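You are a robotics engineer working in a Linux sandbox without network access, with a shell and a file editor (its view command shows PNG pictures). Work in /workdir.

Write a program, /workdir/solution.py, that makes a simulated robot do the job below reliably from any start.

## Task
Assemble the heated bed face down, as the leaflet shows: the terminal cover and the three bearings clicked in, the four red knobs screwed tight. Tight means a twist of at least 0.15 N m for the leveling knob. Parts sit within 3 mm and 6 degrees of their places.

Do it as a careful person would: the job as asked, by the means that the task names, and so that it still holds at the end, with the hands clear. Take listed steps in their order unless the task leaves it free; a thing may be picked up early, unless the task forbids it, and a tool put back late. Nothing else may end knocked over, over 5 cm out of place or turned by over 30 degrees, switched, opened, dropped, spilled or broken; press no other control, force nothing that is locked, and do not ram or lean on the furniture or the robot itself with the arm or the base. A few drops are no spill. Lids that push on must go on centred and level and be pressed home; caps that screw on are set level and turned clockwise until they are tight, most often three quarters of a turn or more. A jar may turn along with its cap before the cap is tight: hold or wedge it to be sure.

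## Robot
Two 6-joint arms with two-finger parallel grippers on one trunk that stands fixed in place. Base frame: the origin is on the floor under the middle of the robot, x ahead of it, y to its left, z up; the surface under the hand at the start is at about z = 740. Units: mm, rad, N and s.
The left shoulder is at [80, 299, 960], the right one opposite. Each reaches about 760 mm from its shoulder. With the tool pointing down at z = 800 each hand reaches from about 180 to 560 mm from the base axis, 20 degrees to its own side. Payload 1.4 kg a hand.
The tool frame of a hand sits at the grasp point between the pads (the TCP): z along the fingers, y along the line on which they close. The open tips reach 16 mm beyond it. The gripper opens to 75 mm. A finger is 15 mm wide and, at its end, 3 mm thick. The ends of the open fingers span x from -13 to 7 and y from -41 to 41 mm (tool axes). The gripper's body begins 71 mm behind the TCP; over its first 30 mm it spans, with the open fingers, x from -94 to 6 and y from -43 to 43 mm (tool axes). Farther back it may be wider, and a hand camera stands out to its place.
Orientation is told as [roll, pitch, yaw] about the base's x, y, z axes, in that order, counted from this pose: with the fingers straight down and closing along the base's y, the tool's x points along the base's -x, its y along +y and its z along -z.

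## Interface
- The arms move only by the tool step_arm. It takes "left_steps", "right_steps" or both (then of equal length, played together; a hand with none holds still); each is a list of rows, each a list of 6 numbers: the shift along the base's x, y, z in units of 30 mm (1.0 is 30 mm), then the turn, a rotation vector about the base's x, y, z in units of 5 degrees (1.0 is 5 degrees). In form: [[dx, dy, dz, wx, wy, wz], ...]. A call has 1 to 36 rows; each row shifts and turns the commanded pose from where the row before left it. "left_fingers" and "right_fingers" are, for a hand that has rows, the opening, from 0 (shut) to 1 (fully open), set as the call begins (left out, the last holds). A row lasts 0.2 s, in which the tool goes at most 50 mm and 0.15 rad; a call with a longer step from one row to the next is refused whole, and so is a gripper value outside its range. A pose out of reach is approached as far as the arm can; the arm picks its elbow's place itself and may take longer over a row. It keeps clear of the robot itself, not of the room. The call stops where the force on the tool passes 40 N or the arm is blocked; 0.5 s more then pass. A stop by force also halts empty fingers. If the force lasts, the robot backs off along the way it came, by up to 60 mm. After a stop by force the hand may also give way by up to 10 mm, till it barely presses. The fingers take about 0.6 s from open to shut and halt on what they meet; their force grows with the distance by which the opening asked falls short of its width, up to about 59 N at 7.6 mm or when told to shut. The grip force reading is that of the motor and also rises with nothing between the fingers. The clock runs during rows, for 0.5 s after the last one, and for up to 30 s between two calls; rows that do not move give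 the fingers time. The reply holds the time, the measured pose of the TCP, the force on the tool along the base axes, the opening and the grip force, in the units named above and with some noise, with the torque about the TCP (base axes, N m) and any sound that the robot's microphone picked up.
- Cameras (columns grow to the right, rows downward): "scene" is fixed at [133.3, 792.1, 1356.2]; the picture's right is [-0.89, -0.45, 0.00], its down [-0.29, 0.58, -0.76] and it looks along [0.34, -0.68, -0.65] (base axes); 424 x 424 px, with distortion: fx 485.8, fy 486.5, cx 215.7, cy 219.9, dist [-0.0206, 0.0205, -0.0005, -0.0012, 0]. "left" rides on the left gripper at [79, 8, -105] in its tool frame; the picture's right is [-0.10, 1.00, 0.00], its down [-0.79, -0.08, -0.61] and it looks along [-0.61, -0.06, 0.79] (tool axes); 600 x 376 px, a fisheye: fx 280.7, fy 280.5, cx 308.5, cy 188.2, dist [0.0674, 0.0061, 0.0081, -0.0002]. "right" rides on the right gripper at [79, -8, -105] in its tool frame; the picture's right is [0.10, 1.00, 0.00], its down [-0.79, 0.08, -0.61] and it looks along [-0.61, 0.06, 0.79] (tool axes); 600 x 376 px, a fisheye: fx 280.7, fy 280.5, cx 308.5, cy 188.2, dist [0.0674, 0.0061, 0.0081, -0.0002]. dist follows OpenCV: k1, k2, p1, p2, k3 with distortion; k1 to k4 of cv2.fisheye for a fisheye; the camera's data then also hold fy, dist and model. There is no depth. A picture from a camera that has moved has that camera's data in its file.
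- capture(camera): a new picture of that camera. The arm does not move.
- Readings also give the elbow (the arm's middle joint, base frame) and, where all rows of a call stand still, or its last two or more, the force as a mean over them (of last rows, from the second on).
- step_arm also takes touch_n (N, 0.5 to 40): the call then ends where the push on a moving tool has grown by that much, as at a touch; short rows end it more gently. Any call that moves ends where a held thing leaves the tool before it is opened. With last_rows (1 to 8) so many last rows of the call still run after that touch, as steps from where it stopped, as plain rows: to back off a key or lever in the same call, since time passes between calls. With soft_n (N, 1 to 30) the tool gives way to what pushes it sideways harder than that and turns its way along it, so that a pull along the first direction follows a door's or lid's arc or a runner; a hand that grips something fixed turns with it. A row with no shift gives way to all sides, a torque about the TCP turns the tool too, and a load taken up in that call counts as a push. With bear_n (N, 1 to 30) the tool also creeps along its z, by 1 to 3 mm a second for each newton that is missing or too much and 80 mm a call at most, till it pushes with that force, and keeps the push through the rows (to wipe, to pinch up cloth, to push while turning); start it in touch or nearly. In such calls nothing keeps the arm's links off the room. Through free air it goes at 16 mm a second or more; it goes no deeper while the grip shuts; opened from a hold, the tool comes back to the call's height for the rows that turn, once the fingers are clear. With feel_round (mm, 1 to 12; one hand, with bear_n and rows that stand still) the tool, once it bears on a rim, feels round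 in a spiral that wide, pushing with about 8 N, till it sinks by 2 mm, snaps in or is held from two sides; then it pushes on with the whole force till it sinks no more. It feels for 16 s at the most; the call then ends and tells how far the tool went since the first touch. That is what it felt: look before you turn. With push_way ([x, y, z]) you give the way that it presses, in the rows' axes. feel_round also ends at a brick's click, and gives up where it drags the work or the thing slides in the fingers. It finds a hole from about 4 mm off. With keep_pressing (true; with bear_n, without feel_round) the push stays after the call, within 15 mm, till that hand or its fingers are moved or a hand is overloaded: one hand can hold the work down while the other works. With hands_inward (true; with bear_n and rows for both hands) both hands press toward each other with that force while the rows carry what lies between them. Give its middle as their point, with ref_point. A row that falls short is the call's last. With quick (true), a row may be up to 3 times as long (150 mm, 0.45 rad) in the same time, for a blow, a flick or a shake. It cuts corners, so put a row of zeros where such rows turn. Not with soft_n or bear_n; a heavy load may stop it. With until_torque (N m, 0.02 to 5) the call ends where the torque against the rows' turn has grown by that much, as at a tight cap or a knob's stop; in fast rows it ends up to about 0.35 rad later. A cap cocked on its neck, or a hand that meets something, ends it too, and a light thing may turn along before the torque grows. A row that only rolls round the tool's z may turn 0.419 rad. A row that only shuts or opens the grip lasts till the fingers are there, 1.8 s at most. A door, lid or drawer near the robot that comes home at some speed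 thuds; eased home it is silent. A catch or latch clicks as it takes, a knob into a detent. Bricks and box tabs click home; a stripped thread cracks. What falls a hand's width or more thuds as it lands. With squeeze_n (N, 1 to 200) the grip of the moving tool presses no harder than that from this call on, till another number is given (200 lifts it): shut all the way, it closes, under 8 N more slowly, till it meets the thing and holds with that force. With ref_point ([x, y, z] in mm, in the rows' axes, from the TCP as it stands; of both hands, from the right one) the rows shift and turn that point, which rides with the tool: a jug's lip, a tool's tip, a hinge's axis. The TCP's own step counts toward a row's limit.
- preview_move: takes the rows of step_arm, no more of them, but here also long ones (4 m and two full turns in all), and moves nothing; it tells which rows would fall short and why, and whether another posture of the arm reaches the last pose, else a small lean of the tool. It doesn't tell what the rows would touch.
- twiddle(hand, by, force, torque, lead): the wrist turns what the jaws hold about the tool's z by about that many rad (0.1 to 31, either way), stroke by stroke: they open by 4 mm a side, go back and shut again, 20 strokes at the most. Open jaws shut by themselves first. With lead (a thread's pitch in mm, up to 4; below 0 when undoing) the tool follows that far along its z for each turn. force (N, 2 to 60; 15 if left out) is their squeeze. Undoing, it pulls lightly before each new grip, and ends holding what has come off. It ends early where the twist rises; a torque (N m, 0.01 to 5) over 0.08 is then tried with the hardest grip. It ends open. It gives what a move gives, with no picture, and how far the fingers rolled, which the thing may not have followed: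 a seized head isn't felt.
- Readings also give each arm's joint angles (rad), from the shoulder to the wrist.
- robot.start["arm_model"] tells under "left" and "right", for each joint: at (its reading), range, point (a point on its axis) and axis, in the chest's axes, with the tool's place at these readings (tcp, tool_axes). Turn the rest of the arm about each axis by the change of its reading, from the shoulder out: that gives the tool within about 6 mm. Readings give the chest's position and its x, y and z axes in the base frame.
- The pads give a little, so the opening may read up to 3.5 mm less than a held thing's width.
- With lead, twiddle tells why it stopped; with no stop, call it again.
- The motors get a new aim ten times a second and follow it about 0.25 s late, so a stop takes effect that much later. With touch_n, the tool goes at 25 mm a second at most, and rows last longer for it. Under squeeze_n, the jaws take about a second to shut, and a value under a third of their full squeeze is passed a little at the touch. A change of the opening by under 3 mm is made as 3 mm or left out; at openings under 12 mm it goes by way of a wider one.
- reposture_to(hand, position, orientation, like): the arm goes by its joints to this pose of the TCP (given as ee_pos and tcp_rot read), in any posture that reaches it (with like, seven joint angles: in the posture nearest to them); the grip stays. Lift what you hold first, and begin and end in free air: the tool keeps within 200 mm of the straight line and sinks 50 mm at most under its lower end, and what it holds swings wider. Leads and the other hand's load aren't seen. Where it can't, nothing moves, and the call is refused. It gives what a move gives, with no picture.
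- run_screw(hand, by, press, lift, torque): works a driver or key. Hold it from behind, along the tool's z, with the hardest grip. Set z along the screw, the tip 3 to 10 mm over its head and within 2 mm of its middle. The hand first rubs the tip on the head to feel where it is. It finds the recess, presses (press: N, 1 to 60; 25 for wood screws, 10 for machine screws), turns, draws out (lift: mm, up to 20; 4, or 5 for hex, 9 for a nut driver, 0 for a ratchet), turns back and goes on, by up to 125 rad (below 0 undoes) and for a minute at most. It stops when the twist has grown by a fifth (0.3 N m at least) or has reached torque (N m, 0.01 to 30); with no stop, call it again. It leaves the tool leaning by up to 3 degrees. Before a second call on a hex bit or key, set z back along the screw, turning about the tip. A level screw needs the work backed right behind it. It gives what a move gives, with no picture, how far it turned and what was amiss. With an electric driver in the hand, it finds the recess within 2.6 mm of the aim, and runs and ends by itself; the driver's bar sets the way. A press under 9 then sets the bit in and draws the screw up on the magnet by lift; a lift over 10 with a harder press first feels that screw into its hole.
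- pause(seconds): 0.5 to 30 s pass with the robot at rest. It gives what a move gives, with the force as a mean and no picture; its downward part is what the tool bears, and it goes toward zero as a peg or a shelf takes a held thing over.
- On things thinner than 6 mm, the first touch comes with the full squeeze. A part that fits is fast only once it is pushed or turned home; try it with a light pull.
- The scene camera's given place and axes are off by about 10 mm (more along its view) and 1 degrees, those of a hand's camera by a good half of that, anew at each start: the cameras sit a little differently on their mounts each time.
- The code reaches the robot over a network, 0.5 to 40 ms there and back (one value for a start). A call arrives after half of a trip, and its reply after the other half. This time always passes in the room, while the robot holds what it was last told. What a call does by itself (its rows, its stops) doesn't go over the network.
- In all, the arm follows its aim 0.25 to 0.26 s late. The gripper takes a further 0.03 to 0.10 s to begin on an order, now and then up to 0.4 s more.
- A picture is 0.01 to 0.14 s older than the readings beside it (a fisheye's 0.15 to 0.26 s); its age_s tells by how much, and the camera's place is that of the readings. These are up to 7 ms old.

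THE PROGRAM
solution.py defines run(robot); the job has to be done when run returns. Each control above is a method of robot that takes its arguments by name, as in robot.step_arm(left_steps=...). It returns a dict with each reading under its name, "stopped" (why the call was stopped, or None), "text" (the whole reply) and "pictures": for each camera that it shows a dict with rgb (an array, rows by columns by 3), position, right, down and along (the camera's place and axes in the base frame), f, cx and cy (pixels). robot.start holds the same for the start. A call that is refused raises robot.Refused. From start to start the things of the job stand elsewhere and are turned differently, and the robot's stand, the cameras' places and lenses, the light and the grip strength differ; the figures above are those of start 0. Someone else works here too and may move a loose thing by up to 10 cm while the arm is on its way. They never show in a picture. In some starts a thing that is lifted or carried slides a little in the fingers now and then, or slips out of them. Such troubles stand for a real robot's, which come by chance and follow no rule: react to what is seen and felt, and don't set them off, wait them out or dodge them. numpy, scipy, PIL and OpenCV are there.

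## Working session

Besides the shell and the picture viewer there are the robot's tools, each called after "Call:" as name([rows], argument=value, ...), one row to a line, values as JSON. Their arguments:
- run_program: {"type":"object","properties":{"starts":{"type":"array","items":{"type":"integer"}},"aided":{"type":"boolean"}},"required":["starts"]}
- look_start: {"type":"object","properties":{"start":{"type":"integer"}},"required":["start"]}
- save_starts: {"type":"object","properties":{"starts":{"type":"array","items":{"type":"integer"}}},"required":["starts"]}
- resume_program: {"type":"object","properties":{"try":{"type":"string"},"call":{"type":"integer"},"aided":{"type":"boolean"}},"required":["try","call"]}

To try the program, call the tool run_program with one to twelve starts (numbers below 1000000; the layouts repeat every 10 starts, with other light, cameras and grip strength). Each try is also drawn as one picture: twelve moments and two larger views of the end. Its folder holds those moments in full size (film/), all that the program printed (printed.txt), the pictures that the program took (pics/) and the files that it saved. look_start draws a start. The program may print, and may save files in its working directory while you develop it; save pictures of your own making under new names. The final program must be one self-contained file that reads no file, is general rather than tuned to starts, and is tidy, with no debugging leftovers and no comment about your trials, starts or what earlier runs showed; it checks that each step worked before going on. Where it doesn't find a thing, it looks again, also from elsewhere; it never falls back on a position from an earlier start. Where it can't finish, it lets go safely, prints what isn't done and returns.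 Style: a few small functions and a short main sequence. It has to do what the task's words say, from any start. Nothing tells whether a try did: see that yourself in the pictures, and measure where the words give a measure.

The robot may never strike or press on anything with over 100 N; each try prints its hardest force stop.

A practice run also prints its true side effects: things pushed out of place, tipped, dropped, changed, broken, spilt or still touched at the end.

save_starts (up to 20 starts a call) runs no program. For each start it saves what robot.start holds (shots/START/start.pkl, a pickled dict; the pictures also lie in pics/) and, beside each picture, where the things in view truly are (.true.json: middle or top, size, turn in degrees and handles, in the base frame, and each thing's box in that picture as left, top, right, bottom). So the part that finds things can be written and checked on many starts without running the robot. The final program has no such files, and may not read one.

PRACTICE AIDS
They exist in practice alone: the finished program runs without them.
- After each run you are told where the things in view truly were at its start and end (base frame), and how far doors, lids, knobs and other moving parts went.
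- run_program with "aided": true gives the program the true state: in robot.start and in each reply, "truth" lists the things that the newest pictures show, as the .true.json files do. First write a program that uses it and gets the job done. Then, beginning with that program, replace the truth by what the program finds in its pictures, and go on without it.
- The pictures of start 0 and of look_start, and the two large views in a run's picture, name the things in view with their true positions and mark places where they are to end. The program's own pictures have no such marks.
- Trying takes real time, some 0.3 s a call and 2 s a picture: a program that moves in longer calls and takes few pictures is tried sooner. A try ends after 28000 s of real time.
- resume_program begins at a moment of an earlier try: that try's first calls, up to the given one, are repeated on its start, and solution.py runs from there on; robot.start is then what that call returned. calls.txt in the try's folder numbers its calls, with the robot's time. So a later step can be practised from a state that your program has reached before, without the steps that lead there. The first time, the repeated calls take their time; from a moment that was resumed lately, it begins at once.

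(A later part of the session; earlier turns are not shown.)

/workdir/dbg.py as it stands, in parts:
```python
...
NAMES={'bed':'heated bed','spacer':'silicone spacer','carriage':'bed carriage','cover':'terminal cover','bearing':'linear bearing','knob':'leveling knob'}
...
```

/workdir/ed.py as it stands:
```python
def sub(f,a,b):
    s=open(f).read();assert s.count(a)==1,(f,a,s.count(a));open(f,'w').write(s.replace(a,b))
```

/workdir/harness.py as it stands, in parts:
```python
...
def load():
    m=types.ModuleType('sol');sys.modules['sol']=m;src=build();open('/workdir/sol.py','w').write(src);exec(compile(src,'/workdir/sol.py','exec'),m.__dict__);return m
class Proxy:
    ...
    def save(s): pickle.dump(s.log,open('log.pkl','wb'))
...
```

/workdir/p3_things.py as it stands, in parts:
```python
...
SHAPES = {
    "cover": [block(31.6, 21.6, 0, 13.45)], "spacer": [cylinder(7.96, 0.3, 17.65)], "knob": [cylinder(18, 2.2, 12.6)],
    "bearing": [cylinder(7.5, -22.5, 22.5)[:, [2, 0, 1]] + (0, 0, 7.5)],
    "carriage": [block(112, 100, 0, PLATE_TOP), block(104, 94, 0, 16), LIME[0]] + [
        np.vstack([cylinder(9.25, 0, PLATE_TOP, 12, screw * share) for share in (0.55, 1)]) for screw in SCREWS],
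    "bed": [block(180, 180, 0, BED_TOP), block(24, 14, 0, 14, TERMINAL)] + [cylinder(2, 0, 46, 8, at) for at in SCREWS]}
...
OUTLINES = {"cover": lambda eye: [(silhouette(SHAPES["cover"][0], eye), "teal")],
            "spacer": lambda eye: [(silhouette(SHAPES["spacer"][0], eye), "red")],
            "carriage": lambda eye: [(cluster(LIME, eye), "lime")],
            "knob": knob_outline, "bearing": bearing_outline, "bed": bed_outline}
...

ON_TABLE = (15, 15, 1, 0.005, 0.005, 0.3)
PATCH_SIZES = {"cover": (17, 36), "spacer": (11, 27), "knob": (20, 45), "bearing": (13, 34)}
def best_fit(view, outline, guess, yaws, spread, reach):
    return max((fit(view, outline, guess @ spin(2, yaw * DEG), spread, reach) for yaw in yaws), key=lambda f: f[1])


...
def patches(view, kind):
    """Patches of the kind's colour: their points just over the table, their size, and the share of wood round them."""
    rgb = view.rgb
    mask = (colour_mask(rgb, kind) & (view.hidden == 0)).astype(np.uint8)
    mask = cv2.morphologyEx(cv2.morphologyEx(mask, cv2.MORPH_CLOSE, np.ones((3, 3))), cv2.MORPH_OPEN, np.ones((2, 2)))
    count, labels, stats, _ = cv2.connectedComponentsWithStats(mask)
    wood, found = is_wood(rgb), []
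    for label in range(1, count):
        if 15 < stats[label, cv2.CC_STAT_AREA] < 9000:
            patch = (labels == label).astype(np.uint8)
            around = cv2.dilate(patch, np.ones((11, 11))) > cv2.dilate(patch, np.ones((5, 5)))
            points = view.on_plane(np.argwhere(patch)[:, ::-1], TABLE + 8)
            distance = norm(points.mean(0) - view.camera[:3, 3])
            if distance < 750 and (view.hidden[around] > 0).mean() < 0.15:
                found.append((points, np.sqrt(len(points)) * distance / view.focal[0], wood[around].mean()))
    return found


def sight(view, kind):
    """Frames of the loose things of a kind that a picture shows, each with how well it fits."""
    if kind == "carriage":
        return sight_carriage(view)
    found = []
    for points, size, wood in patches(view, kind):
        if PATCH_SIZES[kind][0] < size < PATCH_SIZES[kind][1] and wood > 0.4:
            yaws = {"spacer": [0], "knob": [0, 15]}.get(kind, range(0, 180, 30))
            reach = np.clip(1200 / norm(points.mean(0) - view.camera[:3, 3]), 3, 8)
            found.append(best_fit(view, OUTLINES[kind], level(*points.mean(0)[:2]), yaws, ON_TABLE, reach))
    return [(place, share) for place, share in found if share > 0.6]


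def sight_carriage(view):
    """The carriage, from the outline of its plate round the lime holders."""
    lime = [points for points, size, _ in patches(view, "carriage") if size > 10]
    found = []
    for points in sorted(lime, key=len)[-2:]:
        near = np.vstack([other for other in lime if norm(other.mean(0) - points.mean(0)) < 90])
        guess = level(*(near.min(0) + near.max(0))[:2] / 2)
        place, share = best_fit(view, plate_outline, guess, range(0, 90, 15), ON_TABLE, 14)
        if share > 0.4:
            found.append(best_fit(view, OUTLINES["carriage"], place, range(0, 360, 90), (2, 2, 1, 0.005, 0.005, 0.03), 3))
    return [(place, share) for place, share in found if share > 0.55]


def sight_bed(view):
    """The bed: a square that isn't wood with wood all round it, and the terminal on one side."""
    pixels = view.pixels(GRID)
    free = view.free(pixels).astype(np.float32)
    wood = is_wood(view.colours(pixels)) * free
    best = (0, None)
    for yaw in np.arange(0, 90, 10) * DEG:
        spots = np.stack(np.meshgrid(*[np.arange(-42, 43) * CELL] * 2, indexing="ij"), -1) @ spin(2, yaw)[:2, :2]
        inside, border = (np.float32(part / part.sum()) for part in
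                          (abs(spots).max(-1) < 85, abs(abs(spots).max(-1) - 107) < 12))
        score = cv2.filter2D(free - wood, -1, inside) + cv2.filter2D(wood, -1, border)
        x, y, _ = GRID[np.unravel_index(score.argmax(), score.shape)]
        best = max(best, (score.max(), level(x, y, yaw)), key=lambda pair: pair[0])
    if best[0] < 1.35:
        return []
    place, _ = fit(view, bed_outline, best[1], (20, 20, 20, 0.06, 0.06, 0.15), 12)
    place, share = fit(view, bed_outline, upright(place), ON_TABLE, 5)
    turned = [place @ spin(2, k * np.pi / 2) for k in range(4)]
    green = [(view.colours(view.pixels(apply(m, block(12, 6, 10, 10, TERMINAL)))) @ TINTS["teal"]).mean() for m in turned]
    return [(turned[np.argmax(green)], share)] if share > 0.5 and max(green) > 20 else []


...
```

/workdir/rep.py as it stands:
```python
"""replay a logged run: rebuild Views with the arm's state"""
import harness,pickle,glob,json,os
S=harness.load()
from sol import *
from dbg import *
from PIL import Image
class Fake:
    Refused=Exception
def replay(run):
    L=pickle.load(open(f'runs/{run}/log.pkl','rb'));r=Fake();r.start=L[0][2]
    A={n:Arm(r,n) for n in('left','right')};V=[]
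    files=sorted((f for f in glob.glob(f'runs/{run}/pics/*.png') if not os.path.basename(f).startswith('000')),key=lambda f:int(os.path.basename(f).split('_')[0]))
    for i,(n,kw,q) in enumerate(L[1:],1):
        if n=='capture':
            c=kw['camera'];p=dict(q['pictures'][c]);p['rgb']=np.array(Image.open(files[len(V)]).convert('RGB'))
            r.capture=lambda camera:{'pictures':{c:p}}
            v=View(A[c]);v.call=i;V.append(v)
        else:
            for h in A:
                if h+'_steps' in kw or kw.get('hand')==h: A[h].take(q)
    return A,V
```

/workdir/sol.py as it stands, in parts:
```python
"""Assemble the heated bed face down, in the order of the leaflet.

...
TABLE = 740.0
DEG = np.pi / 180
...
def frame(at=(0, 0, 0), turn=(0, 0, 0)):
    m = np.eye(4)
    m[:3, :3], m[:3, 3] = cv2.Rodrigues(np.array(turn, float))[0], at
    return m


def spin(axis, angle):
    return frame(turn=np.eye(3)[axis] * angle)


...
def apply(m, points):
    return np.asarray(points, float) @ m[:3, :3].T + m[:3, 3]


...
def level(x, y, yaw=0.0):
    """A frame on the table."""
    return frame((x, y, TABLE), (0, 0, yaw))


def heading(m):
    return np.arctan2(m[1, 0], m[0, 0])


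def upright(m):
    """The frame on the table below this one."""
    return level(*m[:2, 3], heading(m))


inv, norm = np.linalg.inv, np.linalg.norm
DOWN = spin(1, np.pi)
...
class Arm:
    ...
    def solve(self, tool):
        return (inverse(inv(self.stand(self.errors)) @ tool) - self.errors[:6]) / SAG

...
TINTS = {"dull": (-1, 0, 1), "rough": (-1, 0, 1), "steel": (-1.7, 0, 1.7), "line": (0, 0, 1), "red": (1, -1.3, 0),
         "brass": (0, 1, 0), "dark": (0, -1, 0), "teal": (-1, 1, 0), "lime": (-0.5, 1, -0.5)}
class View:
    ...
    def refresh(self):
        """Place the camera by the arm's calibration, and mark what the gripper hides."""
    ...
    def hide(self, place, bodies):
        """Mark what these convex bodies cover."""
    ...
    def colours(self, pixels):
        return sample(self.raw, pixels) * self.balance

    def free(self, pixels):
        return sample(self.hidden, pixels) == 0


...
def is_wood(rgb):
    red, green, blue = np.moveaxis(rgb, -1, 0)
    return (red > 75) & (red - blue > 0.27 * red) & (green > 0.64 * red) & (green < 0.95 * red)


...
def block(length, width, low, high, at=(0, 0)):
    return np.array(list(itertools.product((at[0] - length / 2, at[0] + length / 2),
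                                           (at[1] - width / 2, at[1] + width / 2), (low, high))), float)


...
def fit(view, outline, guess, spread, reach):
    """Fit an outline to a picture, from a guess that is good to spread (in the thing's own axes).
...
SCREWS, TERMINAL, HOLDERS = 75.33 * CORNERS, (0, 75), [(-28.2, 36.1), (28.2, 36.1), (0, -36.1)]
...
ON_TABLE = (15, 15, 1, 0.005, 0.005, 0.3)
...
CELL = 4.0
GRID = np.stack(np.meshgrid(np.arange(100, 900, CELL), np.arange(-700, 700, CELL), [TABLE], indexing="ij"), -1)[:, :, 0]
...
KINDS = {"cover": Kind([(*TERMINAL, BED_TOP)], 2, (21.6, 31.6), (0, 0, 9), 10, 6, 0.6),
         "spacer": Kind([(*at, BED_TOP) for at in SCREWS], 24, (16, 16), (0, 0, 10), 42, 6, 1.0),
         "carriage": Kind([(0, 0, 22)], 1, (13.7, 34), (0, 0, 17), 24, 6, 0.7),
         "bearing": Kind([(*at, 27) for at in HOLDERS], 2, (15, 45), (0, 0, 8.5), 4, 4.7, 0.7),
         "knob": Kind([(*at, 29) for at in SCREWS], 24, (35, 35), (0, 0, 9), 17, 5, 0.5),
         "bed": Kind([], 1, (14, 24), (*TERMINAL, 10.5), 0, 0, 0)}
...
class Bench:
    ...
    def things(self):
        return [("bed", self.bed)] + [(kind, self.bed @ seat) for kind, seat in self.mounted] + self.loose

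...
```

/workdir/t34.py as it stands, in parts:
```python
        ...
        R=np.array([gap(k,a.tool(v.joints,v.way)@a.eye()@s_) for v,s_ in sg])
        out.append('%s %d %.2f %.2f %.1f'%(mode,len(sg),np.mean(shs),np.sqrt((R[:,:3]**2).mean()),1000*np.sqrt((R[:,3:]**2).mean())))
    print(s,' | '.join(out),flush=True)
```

```bash
cd /workdir && cat jl.py; python jl.py 055_start64 right 495 526 2>&1 | cut -c1-150
```

```text
# per-call commanded and measured joint changes:  jl.py run hand first last
import sys
from rep import *
run,h,f,l=sys.argv[1],sys.argv[2],int(sys.argv[3]),int(sys.argv[4]);base=int(sys.argv[5]) if len(sys.argv)>5 else 0
L=pickle.load(open(f'runs/{run}/log.pkl','rb'));r=Fake();r.start=pickle.load(open('runs/050_start30/log.pkl','rb'))[0][2];a=Arm(r,h);q=None
for i,(n,kw,rep) in enumerate(L,base):
    if h+'_ee_pos' not in rep: continue
    j=a.read_joints(rep)
    if f<=i<=l and (h+'_steps' in kw or kw.get('hand')==h):
        s=''
        if h+'_steps' in kw:
            R=np.array(kw[h+'_steps'])*np.repeat([30,5*DEG],3);J=jacobian(a.base,q,chain(a.base,q)[-1][:3,3]);C=np.cumsum(np.linalg.solve(J,R.T).T,0)*1000
            s='n%d pulse%s end%s'%(len(R),C[0].round().astype(int).tolist(),C[-1].round().astype(int).tolist())
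        print(i,n[:4],s.replace(', ',','),'went',((j-q)*1000).round(1).tolist(),'F',np.round(rep[h+'_wrist_force']).astype(int).tolist(),rep['stopped'] or '')
    q=j
495 step n3 pulse[0,12,0,0,0,0] end[0,35,1,-1,0,0] went [0.4, 1.1, 0.1, 1.3, -1.1, -0.4] F [-1, 0, 4] 
496 step n3 pulse[0,4,1,0,0,0] end[0,12,3,-1,0,0] went [0.0, 0.3, 0.1, -0.2, -0.0, -0.0] F [-1, 0, 7] 
497 step n3 pulse[0,-15,-2,3,0,0] end[0,-46,-4,7,0,0] went [-0.7, -0.5, -0.4, -0.1, -0.2, 0.4] F [0, 0, 0] 
498 step n3 pulse[-1,-38,2,-1,0,0] end[-1,-9,0,0,0,0] went [-0.5, -0.8, 0.4, -0.7, 1.7, -0.7] F [4, 2, 0] 
499 step n3 pulse[0,7,0,20,31,-20] end[-1,7,0,2,10,-3] went [-0.1, 0.1, -0.2, 0.4, 2.1, 0.1] F [2, 2, 0] 
500 step n3 pulse[0,0,-1,20,21,-18] end[0,0,0,0,0,0] went [0.0, 0.0, 0.0, 0.0, 0.0, 0.0] F [2, 1, 0] 
501 step n3 pulse[0,0,0,21,21,-18] end[0,0,0,0,0,0] went [-0.1, -0.0, 0.0, 0.0, -0.0, 0.0] F [3, 2, 0] 
502 step n3 pulse[0,0,0,23,21,-18] end[0,0,0,0,0,0] went [-0.1, -0.0, 0.0, 0.0, -0.0, 0.0] F [2, 2, -1] 
503 step n3 pulse[0,0,-1,25,21,-18] end[0,0,0,0,0,0] went [-0.1, -0.5, 1.2, -0.6, -0.0, 0.0] F [3, 2, 1] 
504 step n3 pulse[0,-1,2,-3,21,2] end[0,0,1,-3,0,2] went [0.2, 0.6, -1.3, 0.5, 0.0, -0.1] F [-1, 0, 1] 
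505 step n3 pulse[0,1,-2,28,20,-20] end[0,0,-1,3,-1,-2] went [0.1, -0.6, 1.3, -0.5, 0.0, -0.1] F [2, 1, 0] 
506 step n3 pulse[0,-1,1,-3,21,2] end[0,-1,2,-3,0,2] went [-0.1, 0.6, -1.3, 0.5, -0.0, 0.1] F [0, 0, 0] 
507 step n3 pulse[0,1,-3,28,20,-19] end[0,1,-2,3,0,-2] went [-0.0, -0.5, 1.6, -1.1, -0.0, 0.0] F [3, 4, 0] 
508 step n3 pulse[0,-1,2,-4,22,20] end[0,-1,2,-3,1,3] went [-0.2, -0.0, -0.0, -0.1, 0.2, 2.1] F [4, 3, 1] 
509 step n3 pulse[0,0,1,0,21,1] end[0,0,0,0,0,1] went [0.3, -0.0, 0.0, -0.0, 0.1, 0.3] F [0, 0, -1] 
510 step n3 pulse[0,0,0,0,20,0] end[0,0,1,0,0,0] went [0.1, -0.0, 0.0, 0.0, 0.0, -0.1] F [0, 1, -1] 
512 step n3 pulse[0,1,-1,1,21,-19] end[0,0,-1,0,0,-2] went [-0.5, 0.0, -0.0, -0.0, -0.1, -0.3] F [1, 1, 1] 
513 step n3 pulse[-1,-1,1,0,22,1] end[0,0,0,0,1,1] went [0.3, -0.0, 0.0, -0.0, 0.1, 0.3] F [0, 0, 0] 
514 step n3 pulse[0,0,-1,1,20,-18] end[0,0,0,0,-1,-1] went [0.1, -0.1, -0.1, 0.0, 0.0, -0.0] F [0, 0, 1] 
515 step n3 pulse[0,0,0,0,21,1] end[0,0,0,0,0,2] went [-0.1, 0.0, -0.1, -0.0, -0.0, 0.0] F [0, -1, 0] 
516 step n3 pulse[0,0,0,0,21,0] end[0,0,0,0,0,0] went [-0.3, -0.0, 0.0, 0.0, 0.5, 0.2] F [0, 0, 0] 
517 step n3 pulse[0,0,0,0,22,0] end[0,0,0,0,1,0] went [0.1, 0.0, -0.0, -0.0, 0.0, -0.0] F [1, 0, 0] 
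518 step n3 pulse[0,0,-1,0,21,0] end[0,0,0,0,0,0] went [0.1, -0.0, 0.1, 0.0, 0.0, -0.0] F [0, 0, -1] 
519 step n3 pulse[0,0,0,1,21,-18] end[0,0,0,0,0,-1] went [0.2, 0.0, -0.0, -0.0, 0.0, -0.1] F [0, 1, 0] 
520 step n3 pulse[0,0,0,0,21,1] end[0,0,0,0,0,1] went [-0.2, -0.0, 0.0, 0.0, -0.0, 0.1] F [0, 0, 0] 
521 step n3 pulse[0,0,0,1,21,-18] end[0,0,0,0,0,-1] went [-0.6, 0.0, -0.0, -0.0, -0.1, -0.2] F [0, -1, 0] 
522 step n3 pulse[-1,0,0,0,22,1] end[-1,0,0,0,1,1] went [0.5, -0.0, 0.0, 0.0, 0.1, 0.3] F [-1, 0, 0] 
523 step n3 pulse[0,0,0,0,20,0] end[1,0,0,0,-1,0] went [0.1, -0.0, 0.0, 0.0, 0.0, -0.1] F [0, 0, 0] 
525 step n3 pulse[0,0,-1,1,20,-19] end[0,0,0,0,-1,-2] went [0.1, -0.0, 0.0, 0.0, 0.0, -0.1] F [0, -1, 0] 
526 step n3 pulse[0,0,-1,1,21,-17] end[0,0,1,0,0,0] went [-0.3, 0.0, -0.0, 0.0, -0.1, -0.3] F [0, 0, 0] 
```

```bash
cd /workdir && for s in 53 55 54; do echo == $s; awk '/== step 5/{p=1} /== step 6/{p=0} p&&/locate bearing.* w0\./{t=$7$8$9" "$10} p&&/RAKE/{if(k++%2==0){sub(/ F\[.*/,"");a=$0}else{print t,a,"->",$8,$9,$10}}' runs/055_start$s/o.txt | cut -c1-130 | head -16; done; sed -n '/^19[0-9] /,/^207 TROUBLE/p' runs/055_start52/o.txt | cut -c1-130
```

```text
== 53
T[722,110,747] y-3 699  RAKE left tilt 50 roll 88 [720. 104. 753.] [-70.   4.   0.] -> [656. 109. 743.]
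T[719,111,747] y-3 734  RAKE left tilt 46 roll 88 [718. 105. 754.] [-70.   6.   0.] -> [653. 112. 741.]
T[717,111,747] y-2 773  RAKE left tilt 46 roll 88 [716. 106. 754.] [-70.   3.   0.] -> [651. 110. 741.]
T[715,111,747] y-2 810  RAKE left tilt 46 roll 88 [713. 105. 754.] [-70.   3.   0.] -> [648. 110. 741.]
T[714,111,747] y-2 846  RAKE left tilt 46 roll 88 [712. 104. 753.] [-70.   2.   0.] -> [648. 109. 741.]
T[713,111,747] y-2 883  RAKE left tilt 46 roll 88 [713. 106. 754.] [-70.   3.   0.] -> [648. 110. 741.]
T[711,111,747] y-2 919  RAKE left tilt 46 roll 88 [710. 106. 754.] [-70.   4.   0.] -> [645. 111. 741.]
T[710,111,747] y-2 961  RAKE left tilt 46 roll 87 [708. 105. 754.] [-70.   2.   0.] -> [642. 110. 741.]
T[710,111,747] y-2 996  RAKE left tilt 46 roll 88 [707. 105. 754.] [-70.   2.   0.] -> [643. 109. 741.]
T[710,111,747] y-2 1035  RAKE left tilt 46 roll 87 [708. 104. 754.] [-70.   3.   0.] -> [643. 109. 741.]
T[708,111,747] y-2 1107  RAKE left tilt 46 roll 87 [709. 105. 754.] [-70.   3.   0.] -> [643. 110. 741.]
T[707,111,747] y-2 1143  RAKE left tilt 42 roll 87 [703. 105. 754.] [-70.   2.   0.] -> [639. 110. 741.]
T[700,109,748] y-4 1183  RAKE left tilt 46 roll 88 [701. 102. 753.] [-70.   6.   0.] -> [637. 109. 741.]
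T[699,-14,747] y98 1518  RAKE right tilt 54 roll -87 [712. -16. 746.] [-69. -10.   0.] -> [647. -25. 742.]
T[671,-19,748] y100 1557  RAKE right tilt 46 roll -87 [681. -21. 744.] [-69. -10.   0.] -> [631. -28. 753.]
T[633,-28,748] y102 1596  RAKE right tilt 38 roll -87 [644. -29. 740.] [-69. -13.   0.] -> [592. -38. 741.]
== 55
T[675,-41,747] y-145 1228  RAKE right tilt 46 roll 85 [688. -25. 755.] [-57. -41.   0.] -> [633. -63. 741.]
T[674,-41,747] y-145 1270  RAKE right tilt 46 roll 85 [688. -25. 754.] [-57. -40.   0.] -> [633. -61. 741.]
T[671,-43,747] y-144 1312  RAKE right tilt 46 roll 85 [684. -27. 755.] [-57. -41.   0.] -> [631. -64. 741.]
T[668,-46,747] y-144 1347  RAKE right tilt 46 roll 85 [683. -29. 755.] [-56. -42.   0.] -> [629. -66. 741.]
T[665,-49,747] y-144 1383  RAKE right tilt 42 roll 85 [678. -34. 754.] [-57. -40.   0.] -> [624. -73. 743.]
== 54
T[675,-64,747] y-78 786  RAKE right tilt 50 roll -86 [690. -65. 745.] [-69. -13.   0.] -> [626. -77. 741.]
T[667,-66,748] y-78 827  RAKE right tilt 46 roll -86 [683. -66. 743.] [-69. -12.   0.] -> [633. -75. 752.]
190  locate cover [-2.1,-1.8,-0.1,-0.,0.,1.1] 0.88 w0.0 T[707, 310, 747] y-122 t0
198  RAKE left tilt 38 roll -82 [709. 310. 754.] [-70.   5.   0.] F[-10, 1, 7] T-0.04 w0.0/38 dq[1, 52, 0, 24, -4, 4]  
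199  RAKE left tilt 38 roll -83 [653. 315. 765.] [-70.   5.   0.] F[6, 0, -2] T0.04 w0.0/0 dq[0, 37, 10, 12, -2, 8]  
Trouble: the left arm fell short of a pose
207 TROUBLE the left arm fell short of a pose
```

```bash
cd /workdir && ls runs/055_start53/ runs/055_start53/film | head -40; ls runs/055_start53/pics | wc -l
```

```text
runs/055_start53/:
calls.txt
film
film.png
log.pkl
o
o.txt
pics
printed.txt
solution.py
step1.pkl
step2.pkl
step3.pkl
step4.pkl
step5.pkl

runs/055_start53/film:
00_0s.png
01_48s.png
02_128s.png
03_213s.png
04_336s.png
05_651s.png
06_807s.png
07_1112s.png
08_1368s.png
09_1689s.png
10_2308s.png
11_2550s.png
888
```

```bash
cd /workdir && cat > t52.py <<'E'
import pickle,sys
L=pickle.load(open(f'runs/{sys.argv[1]}/log.pkl','rb'));last=None
for i,(n,kw,r) in enumerate(L):
    for t in r.get('truth') or []:
        if t['name']==sys.argv[2]:
            c=[round(x) for x in t['centre']]+[round(t['yaw'])]
            if last is None or max(abs(a-b) for a,b in zip(c,last))>1: print(i,n,c);last=c
    ks=[k for k in r if 'out of reach' in k]
    if ks: print(i,n,{k:r[k] for k in ks})
E
python t52.py 055_start53 "bearing rest"; python t52.py 055_start52 "terminal cover" | head; sed -n '/^1183 /,/^1290 /p' runs/055_start53/o.txt | grep -vE "load|look|miss" | cut -c1-140 | head -14; sed -n '/^1596 /,$p' runs/055_start53/o.txt | cut -c1-140 | head -14
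```

```text
0 start [605, 160, 748, -90]
700 step_arm [585, 161, 748, -90]
702 step_arm [583, 162, 748, -90]
737 step_arm [581, 162, 748, -90]
776 step_arm [579, 163, 748, -90]
849 step_arm [576, 164, 748, -91]
964 step_arm [571, 165, 748, -91]
0 start [707, 310, 747, -122]
198 step_arm [711, 310, 747, -122]
199 step_arm [713, 310, 747, -122]
205 step_arm {'left hand out of reach, approached as far as the arm can': 'row 1 (row 1: joint 4 at its end (1 is at the shoulder); short by 9.0 mm and 0.017 rad)'}
244 step_arm [715, 309, 747, -122]
245 step_arm [668, 312, 747, -125]
287 step_arm [511, 354, 762, -90]
288 step_arm [515, 355, 749, -90]
289 step_arm [519, 357, 751, -89]
290 step_arm [517, 357, 750, -89]
1183  RAKE left tilt 46 roll 88 [701. 102. 753.] [-70.   6.   0.] F[-8, 1, 7] T0.04 w0.0/45 dq[1, 53, 2, 50, 1, 6]  
1184  RAKE left tilt 46 roll 88 [637. 109. 741.] [-70.   6.   0.] F[2, 0, -1] T0.03 w0.0/45 dq[-3, -6, 6, 23, 0, 9]  
1210 stock bed [430.  -7.] -91 be[694,106] be[690,-20] kn[565,-460] kn[413,-334] kn[463,-422] kn[483,-503]
1210 MOVE bearing left cost 10.9 tilt 46 roll 10 w15 [694. 106.] -> [ 436. -172.  740.] t 1852 real 1430
1215  locate bearing [-4.3,-0.5,0.2,0.,0.,-0.4] 0.76 w30.7 T[699, 109, 747] y-4 t0
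1231  locate bearing [-2.1,0.6,-0.3,-0.,-0.,0.5] 0.64 w13.4 T[699, 111, 748] y-4 t5
1231   hold [ 1.6  0.5 -1.3]
1242  locate bearing [4.3,-2.5,0.9,-0.,-0.,0.] 0.80 w24.5 T[448, -169, 748] y-30 t9
1242 MOVE bearing right cost 1.3 tilt 13 roll -46 w15 [ 439. -174.] -> [465. -36. 767.] t 1882 real 1460
1247  locate bearing [-1.2,-0.1,0.2,0.,0.,0.4] 0.76 w31.4 T[448, -169, 748] y-30 t9
1252  locate bearing [-0.4,0.4,0.2,0.,0.,-0.1] 0.88 w13.7 T[448, -169, 748] y-29 t9
1252   hold [ 0.4  0.2 -0.3]
1282  DAB 0 0 3.4 F[-4, -2, 6] T0.0 w13.7/36 dq[-1, 52, 0, 2, -1, 2]  
1596  RAKE right tilt 38 roll -87 [644. -29. 740.] [-69. -13.   0.] F[-5, -2, 4] T-0.02 w0.0/41 dq[0, 43, -1, 25, 0, 1]  
1597  RAKE right tilt 38 roll -88 [592. -38. 741.] [-69. -13.   0.] F[3, 0, -1] T-0.02 w0.0/41 dq[3, 5, 5, 70, 3, 12]  
1624 stock bed [427.  -5.] -91 kn[413,-333] kn[565,-459] kn[463,-422] kn[483,-503]
Trouble: no bearing was found
1624 TROUBLE no bearing was found
1652 stock bed [429.  -6.] -91 kn[413,-335] kn[566,-459] kn[463,-422] kn[483,-503]
Trouble: no bearing was found
1652 TROUBLE no bearing was found
1680 stock bed [429.  -2.] -91 be[318,-501] kn[413,-335] kn[463,-422] kn[565,-459] kn[483,-503]
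1680 MOVE bearing right cost 4.8 tilt 17 roll 38 w15 [ 318. -501.] -> [465.  25. 767.] t 2543 real 2044
1684  locate bearing [0.,0.,0.,0.,0.,0.] 0.00 w31.4 T[470, -28, 775] y90 t10
Trouble: the bearing is not where it should be
1684 TROUBLE the bearing is not where it should be
```

```bash
cd /workdir && cat > t53.py <<'E'
import pickle,sys,numpy as np
L=pickle.load(open('runs/055_start52/log.pkl','rb'))
print([(j['range']) for j in L[0][2]['arm_model']['left']['joints']] if 'joints' in L[0][2]['arm_model']['left'] else L[0][2]['arm_model']['left'].keys())
for i in range(198,208):
    n,kw,r=L[i];print(i,n,{k:(len(v) if isinstance(v,list) else v) for k,v in kw.items()},r.get('left_ee_pos'),r.get('left_joint angles'))
E
python t53.py; grep -c . runs/055_start58/o.txt; ls runs/055_start58/pics | head -20
```

```text
dict_keys(['at', 'range', 'point', 'axis', 'slides', 'tcp', 'tool_axes'])
198 step_arm {'left_steps': 3} [702.1, 308.8, 770.0] [0.073, 1.173, 0.0, 1.084, 0.18, 1.648, -1.435]
199 step_arm {'left_steps': 22} [645.4, 314.1, 780.9] [0.073, 0.927, 0.0, 1.588, -0.138, 1.649, -1.443]
200 step_arm {'left_steps': 8} [660.4, 314.0, 848.5] [0.072, 0.81, 0.0, 1.545, -0.044, 1.651, -1.443]
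201 step_arm {'left_steps': 21, 'left_fingers': 1.0} [342.7, 404.7, 975.2] [-0.325, 0.262, 0.0, 1.543, 1.319, 1.667, 0.154]
202 capture {'camera': 'left'} None None
203 step_arm {'left_steps': 10, 'left_fingers': 1.0} [488.1, 447.6, 977.5] [-0.307, 0.773, 0.0, 0.745, 1.414, 1.674, 0.133]
204 capture {'camera': 'left'} None None
205 step_arm {'left_steps': 15, 'left_fingers': 1.0} [501.1, 450.4, 995.9] [-0.302, 0.85, 0.0, 0.534, 1.504, 1.684, 0.138]
206 reposture_to {'hand': 'right', 'position': 3, 'orientation': 3} [500.7, 451.6, 996.2] [-0.3, 0.85, 0.0, 0.531, 1.506, 1.693, 0.138]
207 reposture_to {'hand': 'left', 'position': 3, 'orientation': 3} [499.1, 451.6, 993.7] [-0.302, 0.852, 0.0, 0.539, 1.508, 1.691, 0.138]
45
000_left.json
000_left.png
000_right.json
000_right.png
000_scene.json
000_scene.png
004_left.json
004_left.png
006_left.json
006_left.png
009_left.json
009_left.png
011_left.json
011_left.png
014_left.json
014_left.png
016_left.json
016_left.png
019_left.json
019_left.png
```

```bash
cd /workdir && cat > t53.py <<'E'
import harness;S=harness.load()
from sol import *
import pickle,glob
L=pickle.load(open('runs/055_start52/log.pkl','rb'))
print(L[0][2]['arm_model']['left']['range'])
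for f in sorted(glob.glob('runs/05[45]_start*/step1.pkl')):
    b,k,c=pickle.load(open(f,'rb'));out=[]
    for arm in b.arms:
        J=[]
        for shift in range(3):
          for swing, tilt, o in ((22, 0, 280), (20, 10, 430), (-10, 14, 470), (-36, 14, 470), (-42, 0, 300), (-10, 0, 270)):
            above = frame(arm.base * (1, 1, 0)) @ spin(2, (swing + 6 * shift) * DEG * arm.side)
            J.append(arm.solve(above @ frame((o, 0, TABLE + 200 - 25 * shift)) @ spin(1, -tilt * DEG) @ DOWN))
        J=np.array(J);out+=[J[:,2].min(),J[:,3].max(),*(arm.errors[1:4]*57.3)]
    print(f[5:16],np.round(out,2))
E
python t53.py | head -14; python - <<'E'
from PIL import Image
import glob
fs=sorted(glob.glob('/workdir/runs/055_start58/pics/0[01]*_left.png'))[1:7]
W=Image.new('RGB',(1500,628))
for k,f in enumerate(fs): W.paste(Image.open(f).resize((500,314)),(k%3*500,k//3*314))
W.save('/workdir/v/a.png');print(fs[0],fs[-1])
E
```

```text
[[-2.58309, 3.01942], [-1.53589, 2.05949], [0.0, 0.0], [0.03491, 3.05433], [-1.53589, 1.53589], [0.03491, 3.10669], [-2.05949, 2.05949]]
054_start40 [ 0.89  1.25  0.39 -0.41 -1.35  0.93  1.26  0.76 -0.61 -2.9 ]
054_start41 [ 0.88  1.2   0.57  0.08  1.81  0.87  1.16  0.35 -0.48  4.91]
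054_start42 [ 0.89  1.21  0.46 -0.31  1.61  0.75  1.3   0.6  -0.43 -0.52]
054_start43 [ 0.89  1.2   0.49 -0.28  1.53  0.85  1.21  0.6   0.01  2.36]
054_start44 [ 0.9   1.21  0.59 -0.49  1.01  0.68  1.36  0.4  -0.47 -2.23]
054_start45 [ 0.9   1.23  0.79 -0.13 -0.4   0.91  1.26  0.83 -0.85 -2.45]
054_start46 [ 0.88  1.17  1.03 -0.74  4.14  0.55  1.4   0.46 -0.79 -0.78]
054_start47 [ 0.9   1.27  0.59 -0.87 -2.16  1.03  1.19  0.44  0.58 -0.47]
054_start48 [ 0.89  1.19  0.64 -0.33  2.56  0.82  1.23  0.6  -1.21  2.21]
054_start49 [ 0.9   1.19  1.26 -0.49  2.2   0.88  1.22  0.52 -0.47  1.28]
055_start50 [ 0.89  1.25  0.5  -0.53 -1.35  0.93  1.26  0.97 -0.92 -2.85]
055_start51 [ 0.88  1.2   0.55  0.13  1.77  0.86  1.17  1.03 -1.22  5.04]
055_start52 [ 0.89  1.21  0.36 -0.35  1.69  0.75  1.3   0.38 -0.27 -0.53]
/workdir/runs/055_start58/pics/004_left.png /workdir/runs/055_start58/pics/016_left.png
```

View /workdir/v/a.png

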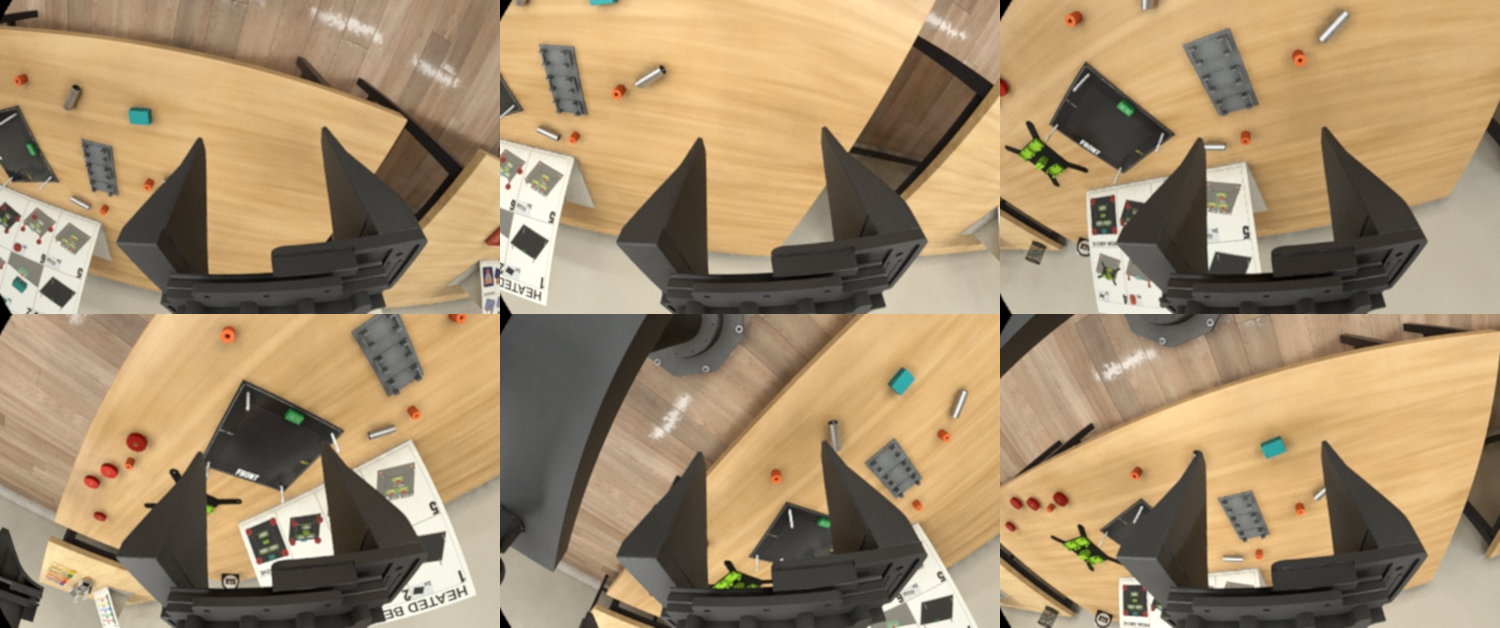

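```bash
cd /workdir && cat rep.py | head -30; cat > t53.py <<'E'
from rep import *
L=pickle.load(open('runs/055_start52/log.pkl','rb'))
r=L[199][2];print({k:v for k,v in r.items() if k not in('text','truth','pictures') and not k.startswith('right') and not k.startswith('chest')})
print(np.cumsum(np.array(L[199][1]['left_steps'])[:,:3]*30,0)[[0,1,5,10,15,-2,-1]])
A,V=replay('055_start58')
for view in V[2:4]+V[8:10]:
    pixels = view.pixels(GRID);free = view.free(pixels).astype(np.float32);wood = is_wood(view.colours(pixels)) * free;best=(0,None)
    for yaw in np.arange(0, 90, 10) * DEG:
        spots = np.stack(np.meshgrid(*[np.arange(-42, 43) * CELL] * 2, indexing="ij"), -1) @ spin(2, yaw)[:2, :2]
        inside, border = (np.float32(part / part.sum()) for part in (abs(spots).max(-1) < 85, abs(abs(spots).max(-1) - 107) < 12))
        score = cv2.filter2D(free - wood, -1, inside) + cv2.filter2D(wood, -1, border)
        x, y, _ = GRID[np.unravel_index(score.argmax(), score.shape)]
        best = max(best, (score.max(), level(x, y, yaw)), key=lambda pair: pair[0])
    place, s0 = fit(view, bed_outline, best[1], (20, 20, 20, 0.06, 0.06, 0.15), 12)
    p2, share = fit(view, bed_outline, upright(place), ON_TABLE, 5)
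    turned = [p2 @ spin(2, k * np.pi / 2) for k in range(4)]
    green = [(view.colours(view.pixels(apply(m, block(12, 6, 10, 10, TERMINAL)))) @ TINTS["teal"]).mean() for m in turned]
    print(view.call,'%.2f'%best[0],best[1][:2,3],round(heading(best[1])/DEG),place[:3,3].round(),'%.2f %.2f'%(s0,share),np.round(green),view.balance)
E
python t53.py
```

```text
"""replay a logged run: rebuild Views with the arm's state"""
import harness,pickle,glob,json,os
S=harness.load()
from sol import *
from dbg import *
from PIL import Image
class Fake:
    Refused=Exception
def replay(run):
    L=pickle.load(open(f'runs/{run}/log.pkl','rb'));r=Fake();r.start=L[0][2]
    A={n:Arm(r,n) for n in('left','right')};V=[]
    files=sorted((f for f in glob.glob(f'runs/{run}/pics/*.png') if not os.path.basename(f).startswith('000')),key=lambda f:int(os.path.basename(f).split('_')[0]))
    for i,(n,kw,q) in enumerate(L[1:],1):
        if n=='capture':
            c=kw['camera'];p=dict(q['pictures'][c]);p['rgb']=np.array(Image.open(files[len(V)]).convert('RGB'))
            r.capture=lambda camera:{'pictures':{c:p}}
            v=View(A[c]);v.call=i;V.append(v)
        else:
            for h in A:
                if h+'_steps' in kw or kw.get('hand')==h: A[h].take(q)
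    return A,V
{'stopped': None, 't': 335.1, 'left_ee_pos': [645.4, 314.1, 780.9], 'left_tcp_rot': [0.766, -0.031, -1.496], 'left_wrist_force': [6.2, -0.4, -2.0], 'left_torque': [0.01, 0.1, 0.04], 'left_width': 0.0, 'left_finger_force': 0.0, 'left_joint angles': [0.073, 0.927, 0.0, 1.588, -0.138, 1.649, -1.443], 'left_elbow': [290.0, 283.0, 1119.0], "left joints allow a turn about the tool's z of": [0.524, -3.491]}
[[  8.5  -0.5  22.8]
 [ 16.   -0.9  46.1]
 [  0.1   0.4  42.2]
 [-19.6   2.   37.5]
 [-39.2   3.6  32.9]
 [-53.1   4.8  28.4]
 [-54.4   4.9  19.9]]
7 1.92 [600. -92.] 20 [590. -75. 749.] 0.53 0.23 [59. -4. -1. -7.] [0.956 0.939 0.947]
9 1.76 [592. -88.] 20 [581. -81. 749.] 0.64 0.35 [59. -4. -2. -5.] [0.899 0.881 0.884]
19 1.90 [596. -84.] 20 [586. -71. 747.] 0.61 0.38 [54. -3. -6. -8.] [0.907 0.891 0.907]
21 1.67 [592. -88.] 20 [583. -80. 751.] 0.68 0.40 [66. -3. -5. -7.] [0.83  0.816 0.823]
```

```bash
cd /workdir && cat > t53.py <<'E'
import pickle,glob,collections
L=pickle.load(open('runs/055_start52/log.pkl','rb'))
for i in range(195,202):
    n,kw,r=L[i];print(i,r['t'],r['left_ee_pos'],r['left_width'],r['left_finger_force'],[l for l in r['text'].split('\n') if not l.startswith(('left_','right','chest','t:','left joints'))])
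C=collections.Counter()
import re
for f in glob.glob('runs/055_*/log.pkl'):
    for n,kw,r in pickle.load(open(f,'rb')):
        for k in r: C[re.sub('left|right','X',k)]+=1
        if r.get('stopped'): C['ST '+re.sub(r'[\d.]+|left|right','#',r['stopped'])]+=1
        if r.get('heard'): C['H '+str(r['heard'])]+=1
print(C)
E
python t53.py; sed -n '195,203p' runs/055_start52/calls.txt | cut -c1-200
```

```text
195 326.4 [699.2, 309.1, 773.8] 0.0 38.1 []
196 327.5 [698.7, 308.6, 771.1] 0.0 38.6 []
197 328.6 [699.9, 308.9, 770.2] 0.0 38.2 []
198 329.7 [702.1, 308.8, 770.0] 0.0 38.2 []
199 335.1 [645.4, 314.1, 780.9] 0.0 0.0 []
200 337.4 [660.4, 314.0, 848.5] 0.0 0.1 []
201 342.1 [342.7, 404.7, 975.2] 74.5 0.0 []
Counter({'X_ee_pos': 29582, 'X_tcp_rot': 29582, 'X_wrist_force': 29582, 'X_torque': 29582, 'X_width': 29582, 'X_finger_force': 29582, 'X_joint angles': 29582, 'X_elbow': 29582, 'stopped': 18127, 'truth': 18127, 'pictures': 18127, 'text': 14791, 't': 14791, 'chest position': 14791, 'chest axes': 14791, "X joints allow a turn about the tool's z of": 14296, 'taken': 3336, 'X_mean force': 3006, 'stops so far': 271, 'heard': 42, 'H snap': 42, 'ST stopped in row # (# hand): the torque grew by the amount asked; the commanded pose is now the measured one': 39, 'arm_model': 12, 'stopped in row 13 (X hand)': 11, 'stopped in row 12 (X hand)': 9, 'stopped in row 14 (X hand)': 7, 'stopped in row 15 (X hand)': 5, 'stopped in row 11 (X hand)': 4, 'stopped in row 6 (X hand)': 2, 'X hand out of reach, approached as far as the arm can': 1, 'stopped in row 1 (X hand)': 1, 'ST stopped in row # (# hand): the arm was blocked (hand on something outside); the commanded pose is now the measured one': 1, 'stopped in row 5 (X hand)': 1, 'stopped in row 10 (X hand)': 1, 'ST stopped in row # (#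 hand): the held thing # the tool; the commanded pose is now the measured one': 1})
195 326.4 s step_arm
196 327.5 s step_arm
197 328.6 s step_arm
198 329.7 s step_arm
199 335.1 s step_arm
200 337.4 s step_arm
201 342.1 s step_arm
202 342.1 s capture
203 344.6 s step_arm
```

```bash
cd /workdir && python - <<'E'
from ed import sub
sub('p3_things.py','''    place, _ = fit(view, bed_outline, best[1], (20, 20, 20, 0.06, 0.06, 0.15), 12)
    place, share = fit(view, bed_outline, upright(place), ON_TABLE, 5)
''','''    place, _ = fit(view, bed_outline, best[1], ROUGHLY, 12)
    calibrated = view.arm.errors.any()
    place, share = fit(view, bed_outline, *((upright(place), ON_TABLE) if calibrated else (place, ROUGHLY)), 5)
''')
sub('p3_things.py','ON_TABLE = (15, 15, 1, 0.005, 0.005, 0.3)','ON_TABLE, ROUGHLY = (15, 15, 1, 0.005, 0.005, 0.3), (20, 20, 20, 0.06, 0.06, 0.15)')
sub('p3_things.py','if share > 0.5 and max(green) > 20','if share > 0.4 and max(green) > 20')
sub('rep.py','def replay(run):','def replay(run,last=99999,first=0):')
sub('rep.py','''        if n=='capture':
''','''        if i>last: break
        if n=='capture' and i<first: V.append(None)
        elif n=='capture':
''')
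sub('rep.py','return A,V','return A,[v for v in V if v]')
E
cat > t54.py <<'E'
from rep import *
for run in ['055_start%d'%s for s in (50,51,52,53,54,55,56,57,58,59)]:
    A,V=replay(run,75);L=pickle.load(open(f'runs/{run}/log.pkl','rb'));T=[t for t in L[0][2]['truth'] if t['name']=='heated bed'][0]
    out=''
    for n in A:
        out+=' | '
        for v in [v for v in V if v.arm is A[n]][:6]:
            for p,s in sight_bed(v): out+=' %.2f(%d,%d)'%(s,norm(p[:2,3]-T['centre'][:2]),(heading(p)/DEG-T['yaw']+180)%360-180)
    print(run,out)
E
python t54.py
```

```text
055_start50  |  0.72(15,1) 0.88(12,1) |  0.74(16,-5) 0.71(16,-5)
055_start51  |  0.73(27,-3) 0.78(7,-1) 0.87(15,-1) |  0.83(24,2) 0.85(38,2)
055_start52  |  0.71(48,5) 0.79(32,5) 0.80(10,5) |  0.94(11,1)
055_start53  |  0.60(12,-1) |  0.61(10,1) 0.71(13,1) 0.87(20,0)
055_start54  |  0.69(10,-1) 0.73(17,-1) |  0.88(15,2) 0.86(6,2)
055_start55  |  0.75(32,4) 0.91(14,4) 0.94(7,4) |  0.72(18,-3) 0.80(7,-3)
055_start56  |  0.67(41,3) 0.82(36,3) 0.96(26,3) |  0.71(14,3) 0.59(3,3)
055_start57  |  0.95(16,2) 0.68(21,2) | 
055_start58  |  0.53(22,1) 0.64(16,1) | 
055_start59  |  0.78(34,3) 0.72(19,3) |  0.87(4,0) 0.92(6,0) 0.80(11,0)
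```

```bash
cd /workdir && python - <<'E'
from ed import sub
sub('p3_things.py','''    """Patches of the kind's colour: their points just over the table, their size, and the share of wood round them."""''','''    """Patches of the kind's colour: their points just over the table, their size, and the shares of their
    surroundings that are in view and that are wood."""''')
sub('p3_things.py','''            if distance < 750 and (view.hidden[around] > 0).mean() < 0.15:
                found.append((points, np.sqrt(len(points)) * distance / view.focal[0], wood[around].mean()))
''','''            shown = view.hidden[around] == 0
            if distance < 750 and shown.mean() > 0.45:
                found.append((points, np.sqrt(len(points)) * distance / view.focal[0], shown.mean(),
                              wood[around][shown].mean()))
''')
sub('p3_things.py','''    for points, size, wood in patches(view, kind):''','''    for points, size, shown, wood in patches(view, kind):''')
sub('p3_things.py','''            found.append(best_fit(view, OUTLINES[kind], level(*points.mean(0)[:2]), yaws, ON_TABLE, reach))
    return [(place, share) for place, share in found if share > 0.6]
''','''            place, share = best_fit(view, OUTLINES[kind], level(*points.mean(0)[:2]), yaws, ON_TABLE, reach)
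            found += [(place, share * shown ** 2)] if share > 0.6 else []
    return found
''')
sub('p3_things.py','''lime = [points for points, size, _ in patches(view, "carriage") if size > 10]''','''lime = [points for points, size, shown, _ in patches(view, "carriage") if size > 10 and shown > 0.85]''')
E
cat > t55.py <<'E'
# weights of true and false sightings in a stock-taking: t55.py run call step
from rep import *
import sys,re
S.dev=lambda *a:None
def test(run,call,step):
    A,V=replay(run,call,call-32);b,k,c=pickle.load(open(f'runs/{run}/step{step}.pkl','rb'))
    L=pickle.load(open(f'runs/{run}/log.pkl','rb'))
    for a in b.arms: A[a.name].errors=a.errors
    V=V[-12:];T={}
    for v in V: v.refresh()
    for n,kw,r in L[call-28:call+1]:
        for t in r.get('truth') or []: T[(t['name'],round(t['centre'][0]/10),round(t['centre'][1]/10))]=t
    beds = [found for view in V for found in sight_bed(view)]
    bed = upright(max(beds, key=lambda found: found[1])[0]);b.bed = bed @ spin(2, np.round(heading(inv(bed) @ b.bed) / np.pi * 2) * np.pi / 2)
    b.loose=[]
    if step==5: b.mounted+=[('bearing',frame(at)) for at in KINDS['bearing'].seats]
    for v in V:
        for kind,place in b.things(): v.hide(place,SHAPES[kind])
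    out=run[4:]
    for kind in ('cover','spacer','carriage','bearing','knob'):
        seen = [(place, share / norm(place[:3, 3] - view.camera[:3, 3])) for view in V for place, share in sight(view, kind)];things=[]
        for place, weight in sorted(seen, key=lambda pair: -pair[1]):
            same = [thing for thing in things if norm(thing[0][:2, 3] - place[:2, 3]) < 18]
            if same: same[0][1] += weight;same[0][2]+=1
            else: things.append([place, weight,1])
        out+=' '+kind[:2]+':'
        for p,w,n in sorted(things,key=lambda t:-t[1]):
            d=min([norm(p[:2,3]-t['centre'][:2]) for t in T.values() if t['name']==NAMES[kind]] or [999])
            out+=(' %.0f'%(w*1000) if d<22 else ' F%.1f%s'%(w*1000,str(p[:2,3].round().astype(int).tolist()).replace(' ','')))
    print(out)
if len(sys.argv)>1: test(sys.argv[1],int(sys.argv[2]),int(sys.argv[3]))
else:
  for s in (50,51,52,53,54,55,56,57,59):
    run='055_start%d'%s;c=int(re.search(r'(\d+) == step 1',open(f'runs/{run}/o.txt').read())[1]);test(run,c,1)
  for c in (1624,1652,1680): test('055_start53',c,5)
E
time python t55.py
```

```text
start50 co: 9 sp: 15 14 7 6 ca: 29 be: 11 10 10 kn: 16 13 11 11
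start51 co: 17 sp: 10 8 7 5 ca: 23 be: 13 12 12 F1.3[504,-275] kn: 9 8 7 6
start52 co: 11 sp: 14 11 8 6 ca: 14 be: 19 13 7 F1.4[452,-342] F0.9[461,-220] F0.8[446,-359] kn: 13 9 6 5
start53 co: 12 sp: 23 21 20 13 ca: 14 be: 17 12 5 kn: 10 9 9 7
start54 co: 11 sp: 23 17 14 12 ca: 10 be: 13 11 11 F0.9[552,-245] kn: 17 14 12 9
start55 co: 12 sp: 15 12 11 8 F1.3[385,-381] ca: 17 be: 9 8 6 F0.6[502,216] kn: 16 10 8 6
start56 co: 12 sp: 14 14 11 8 ca: 27 be: 15 11 9 F1.2[456,-85] kn: 12 10 9 7
start57 co: 12 sp: 16 13 12 12 ca: 18 be: 16 16 15 F1.3[418,-356] kn: 12 11 9 5
start59 co: 11 sp: 12 11 8 8 F1.3[711,-78] F0.7[730,-49] ca: 13 be: 15 9 9 kn: 12 11 9 6
start53 co: sp: ca: be: 3 kn: 10 10 9 7
start53 co: sp: ca: be: 3 kn: 10 10 10 8
start53 co: sp: ca: be: F2.5[318,-501] 2 F0.3[751,-305] kn: 9 8 8 8
real	1m3.174s
user	1m3.245s
sys	0m0.364s
```

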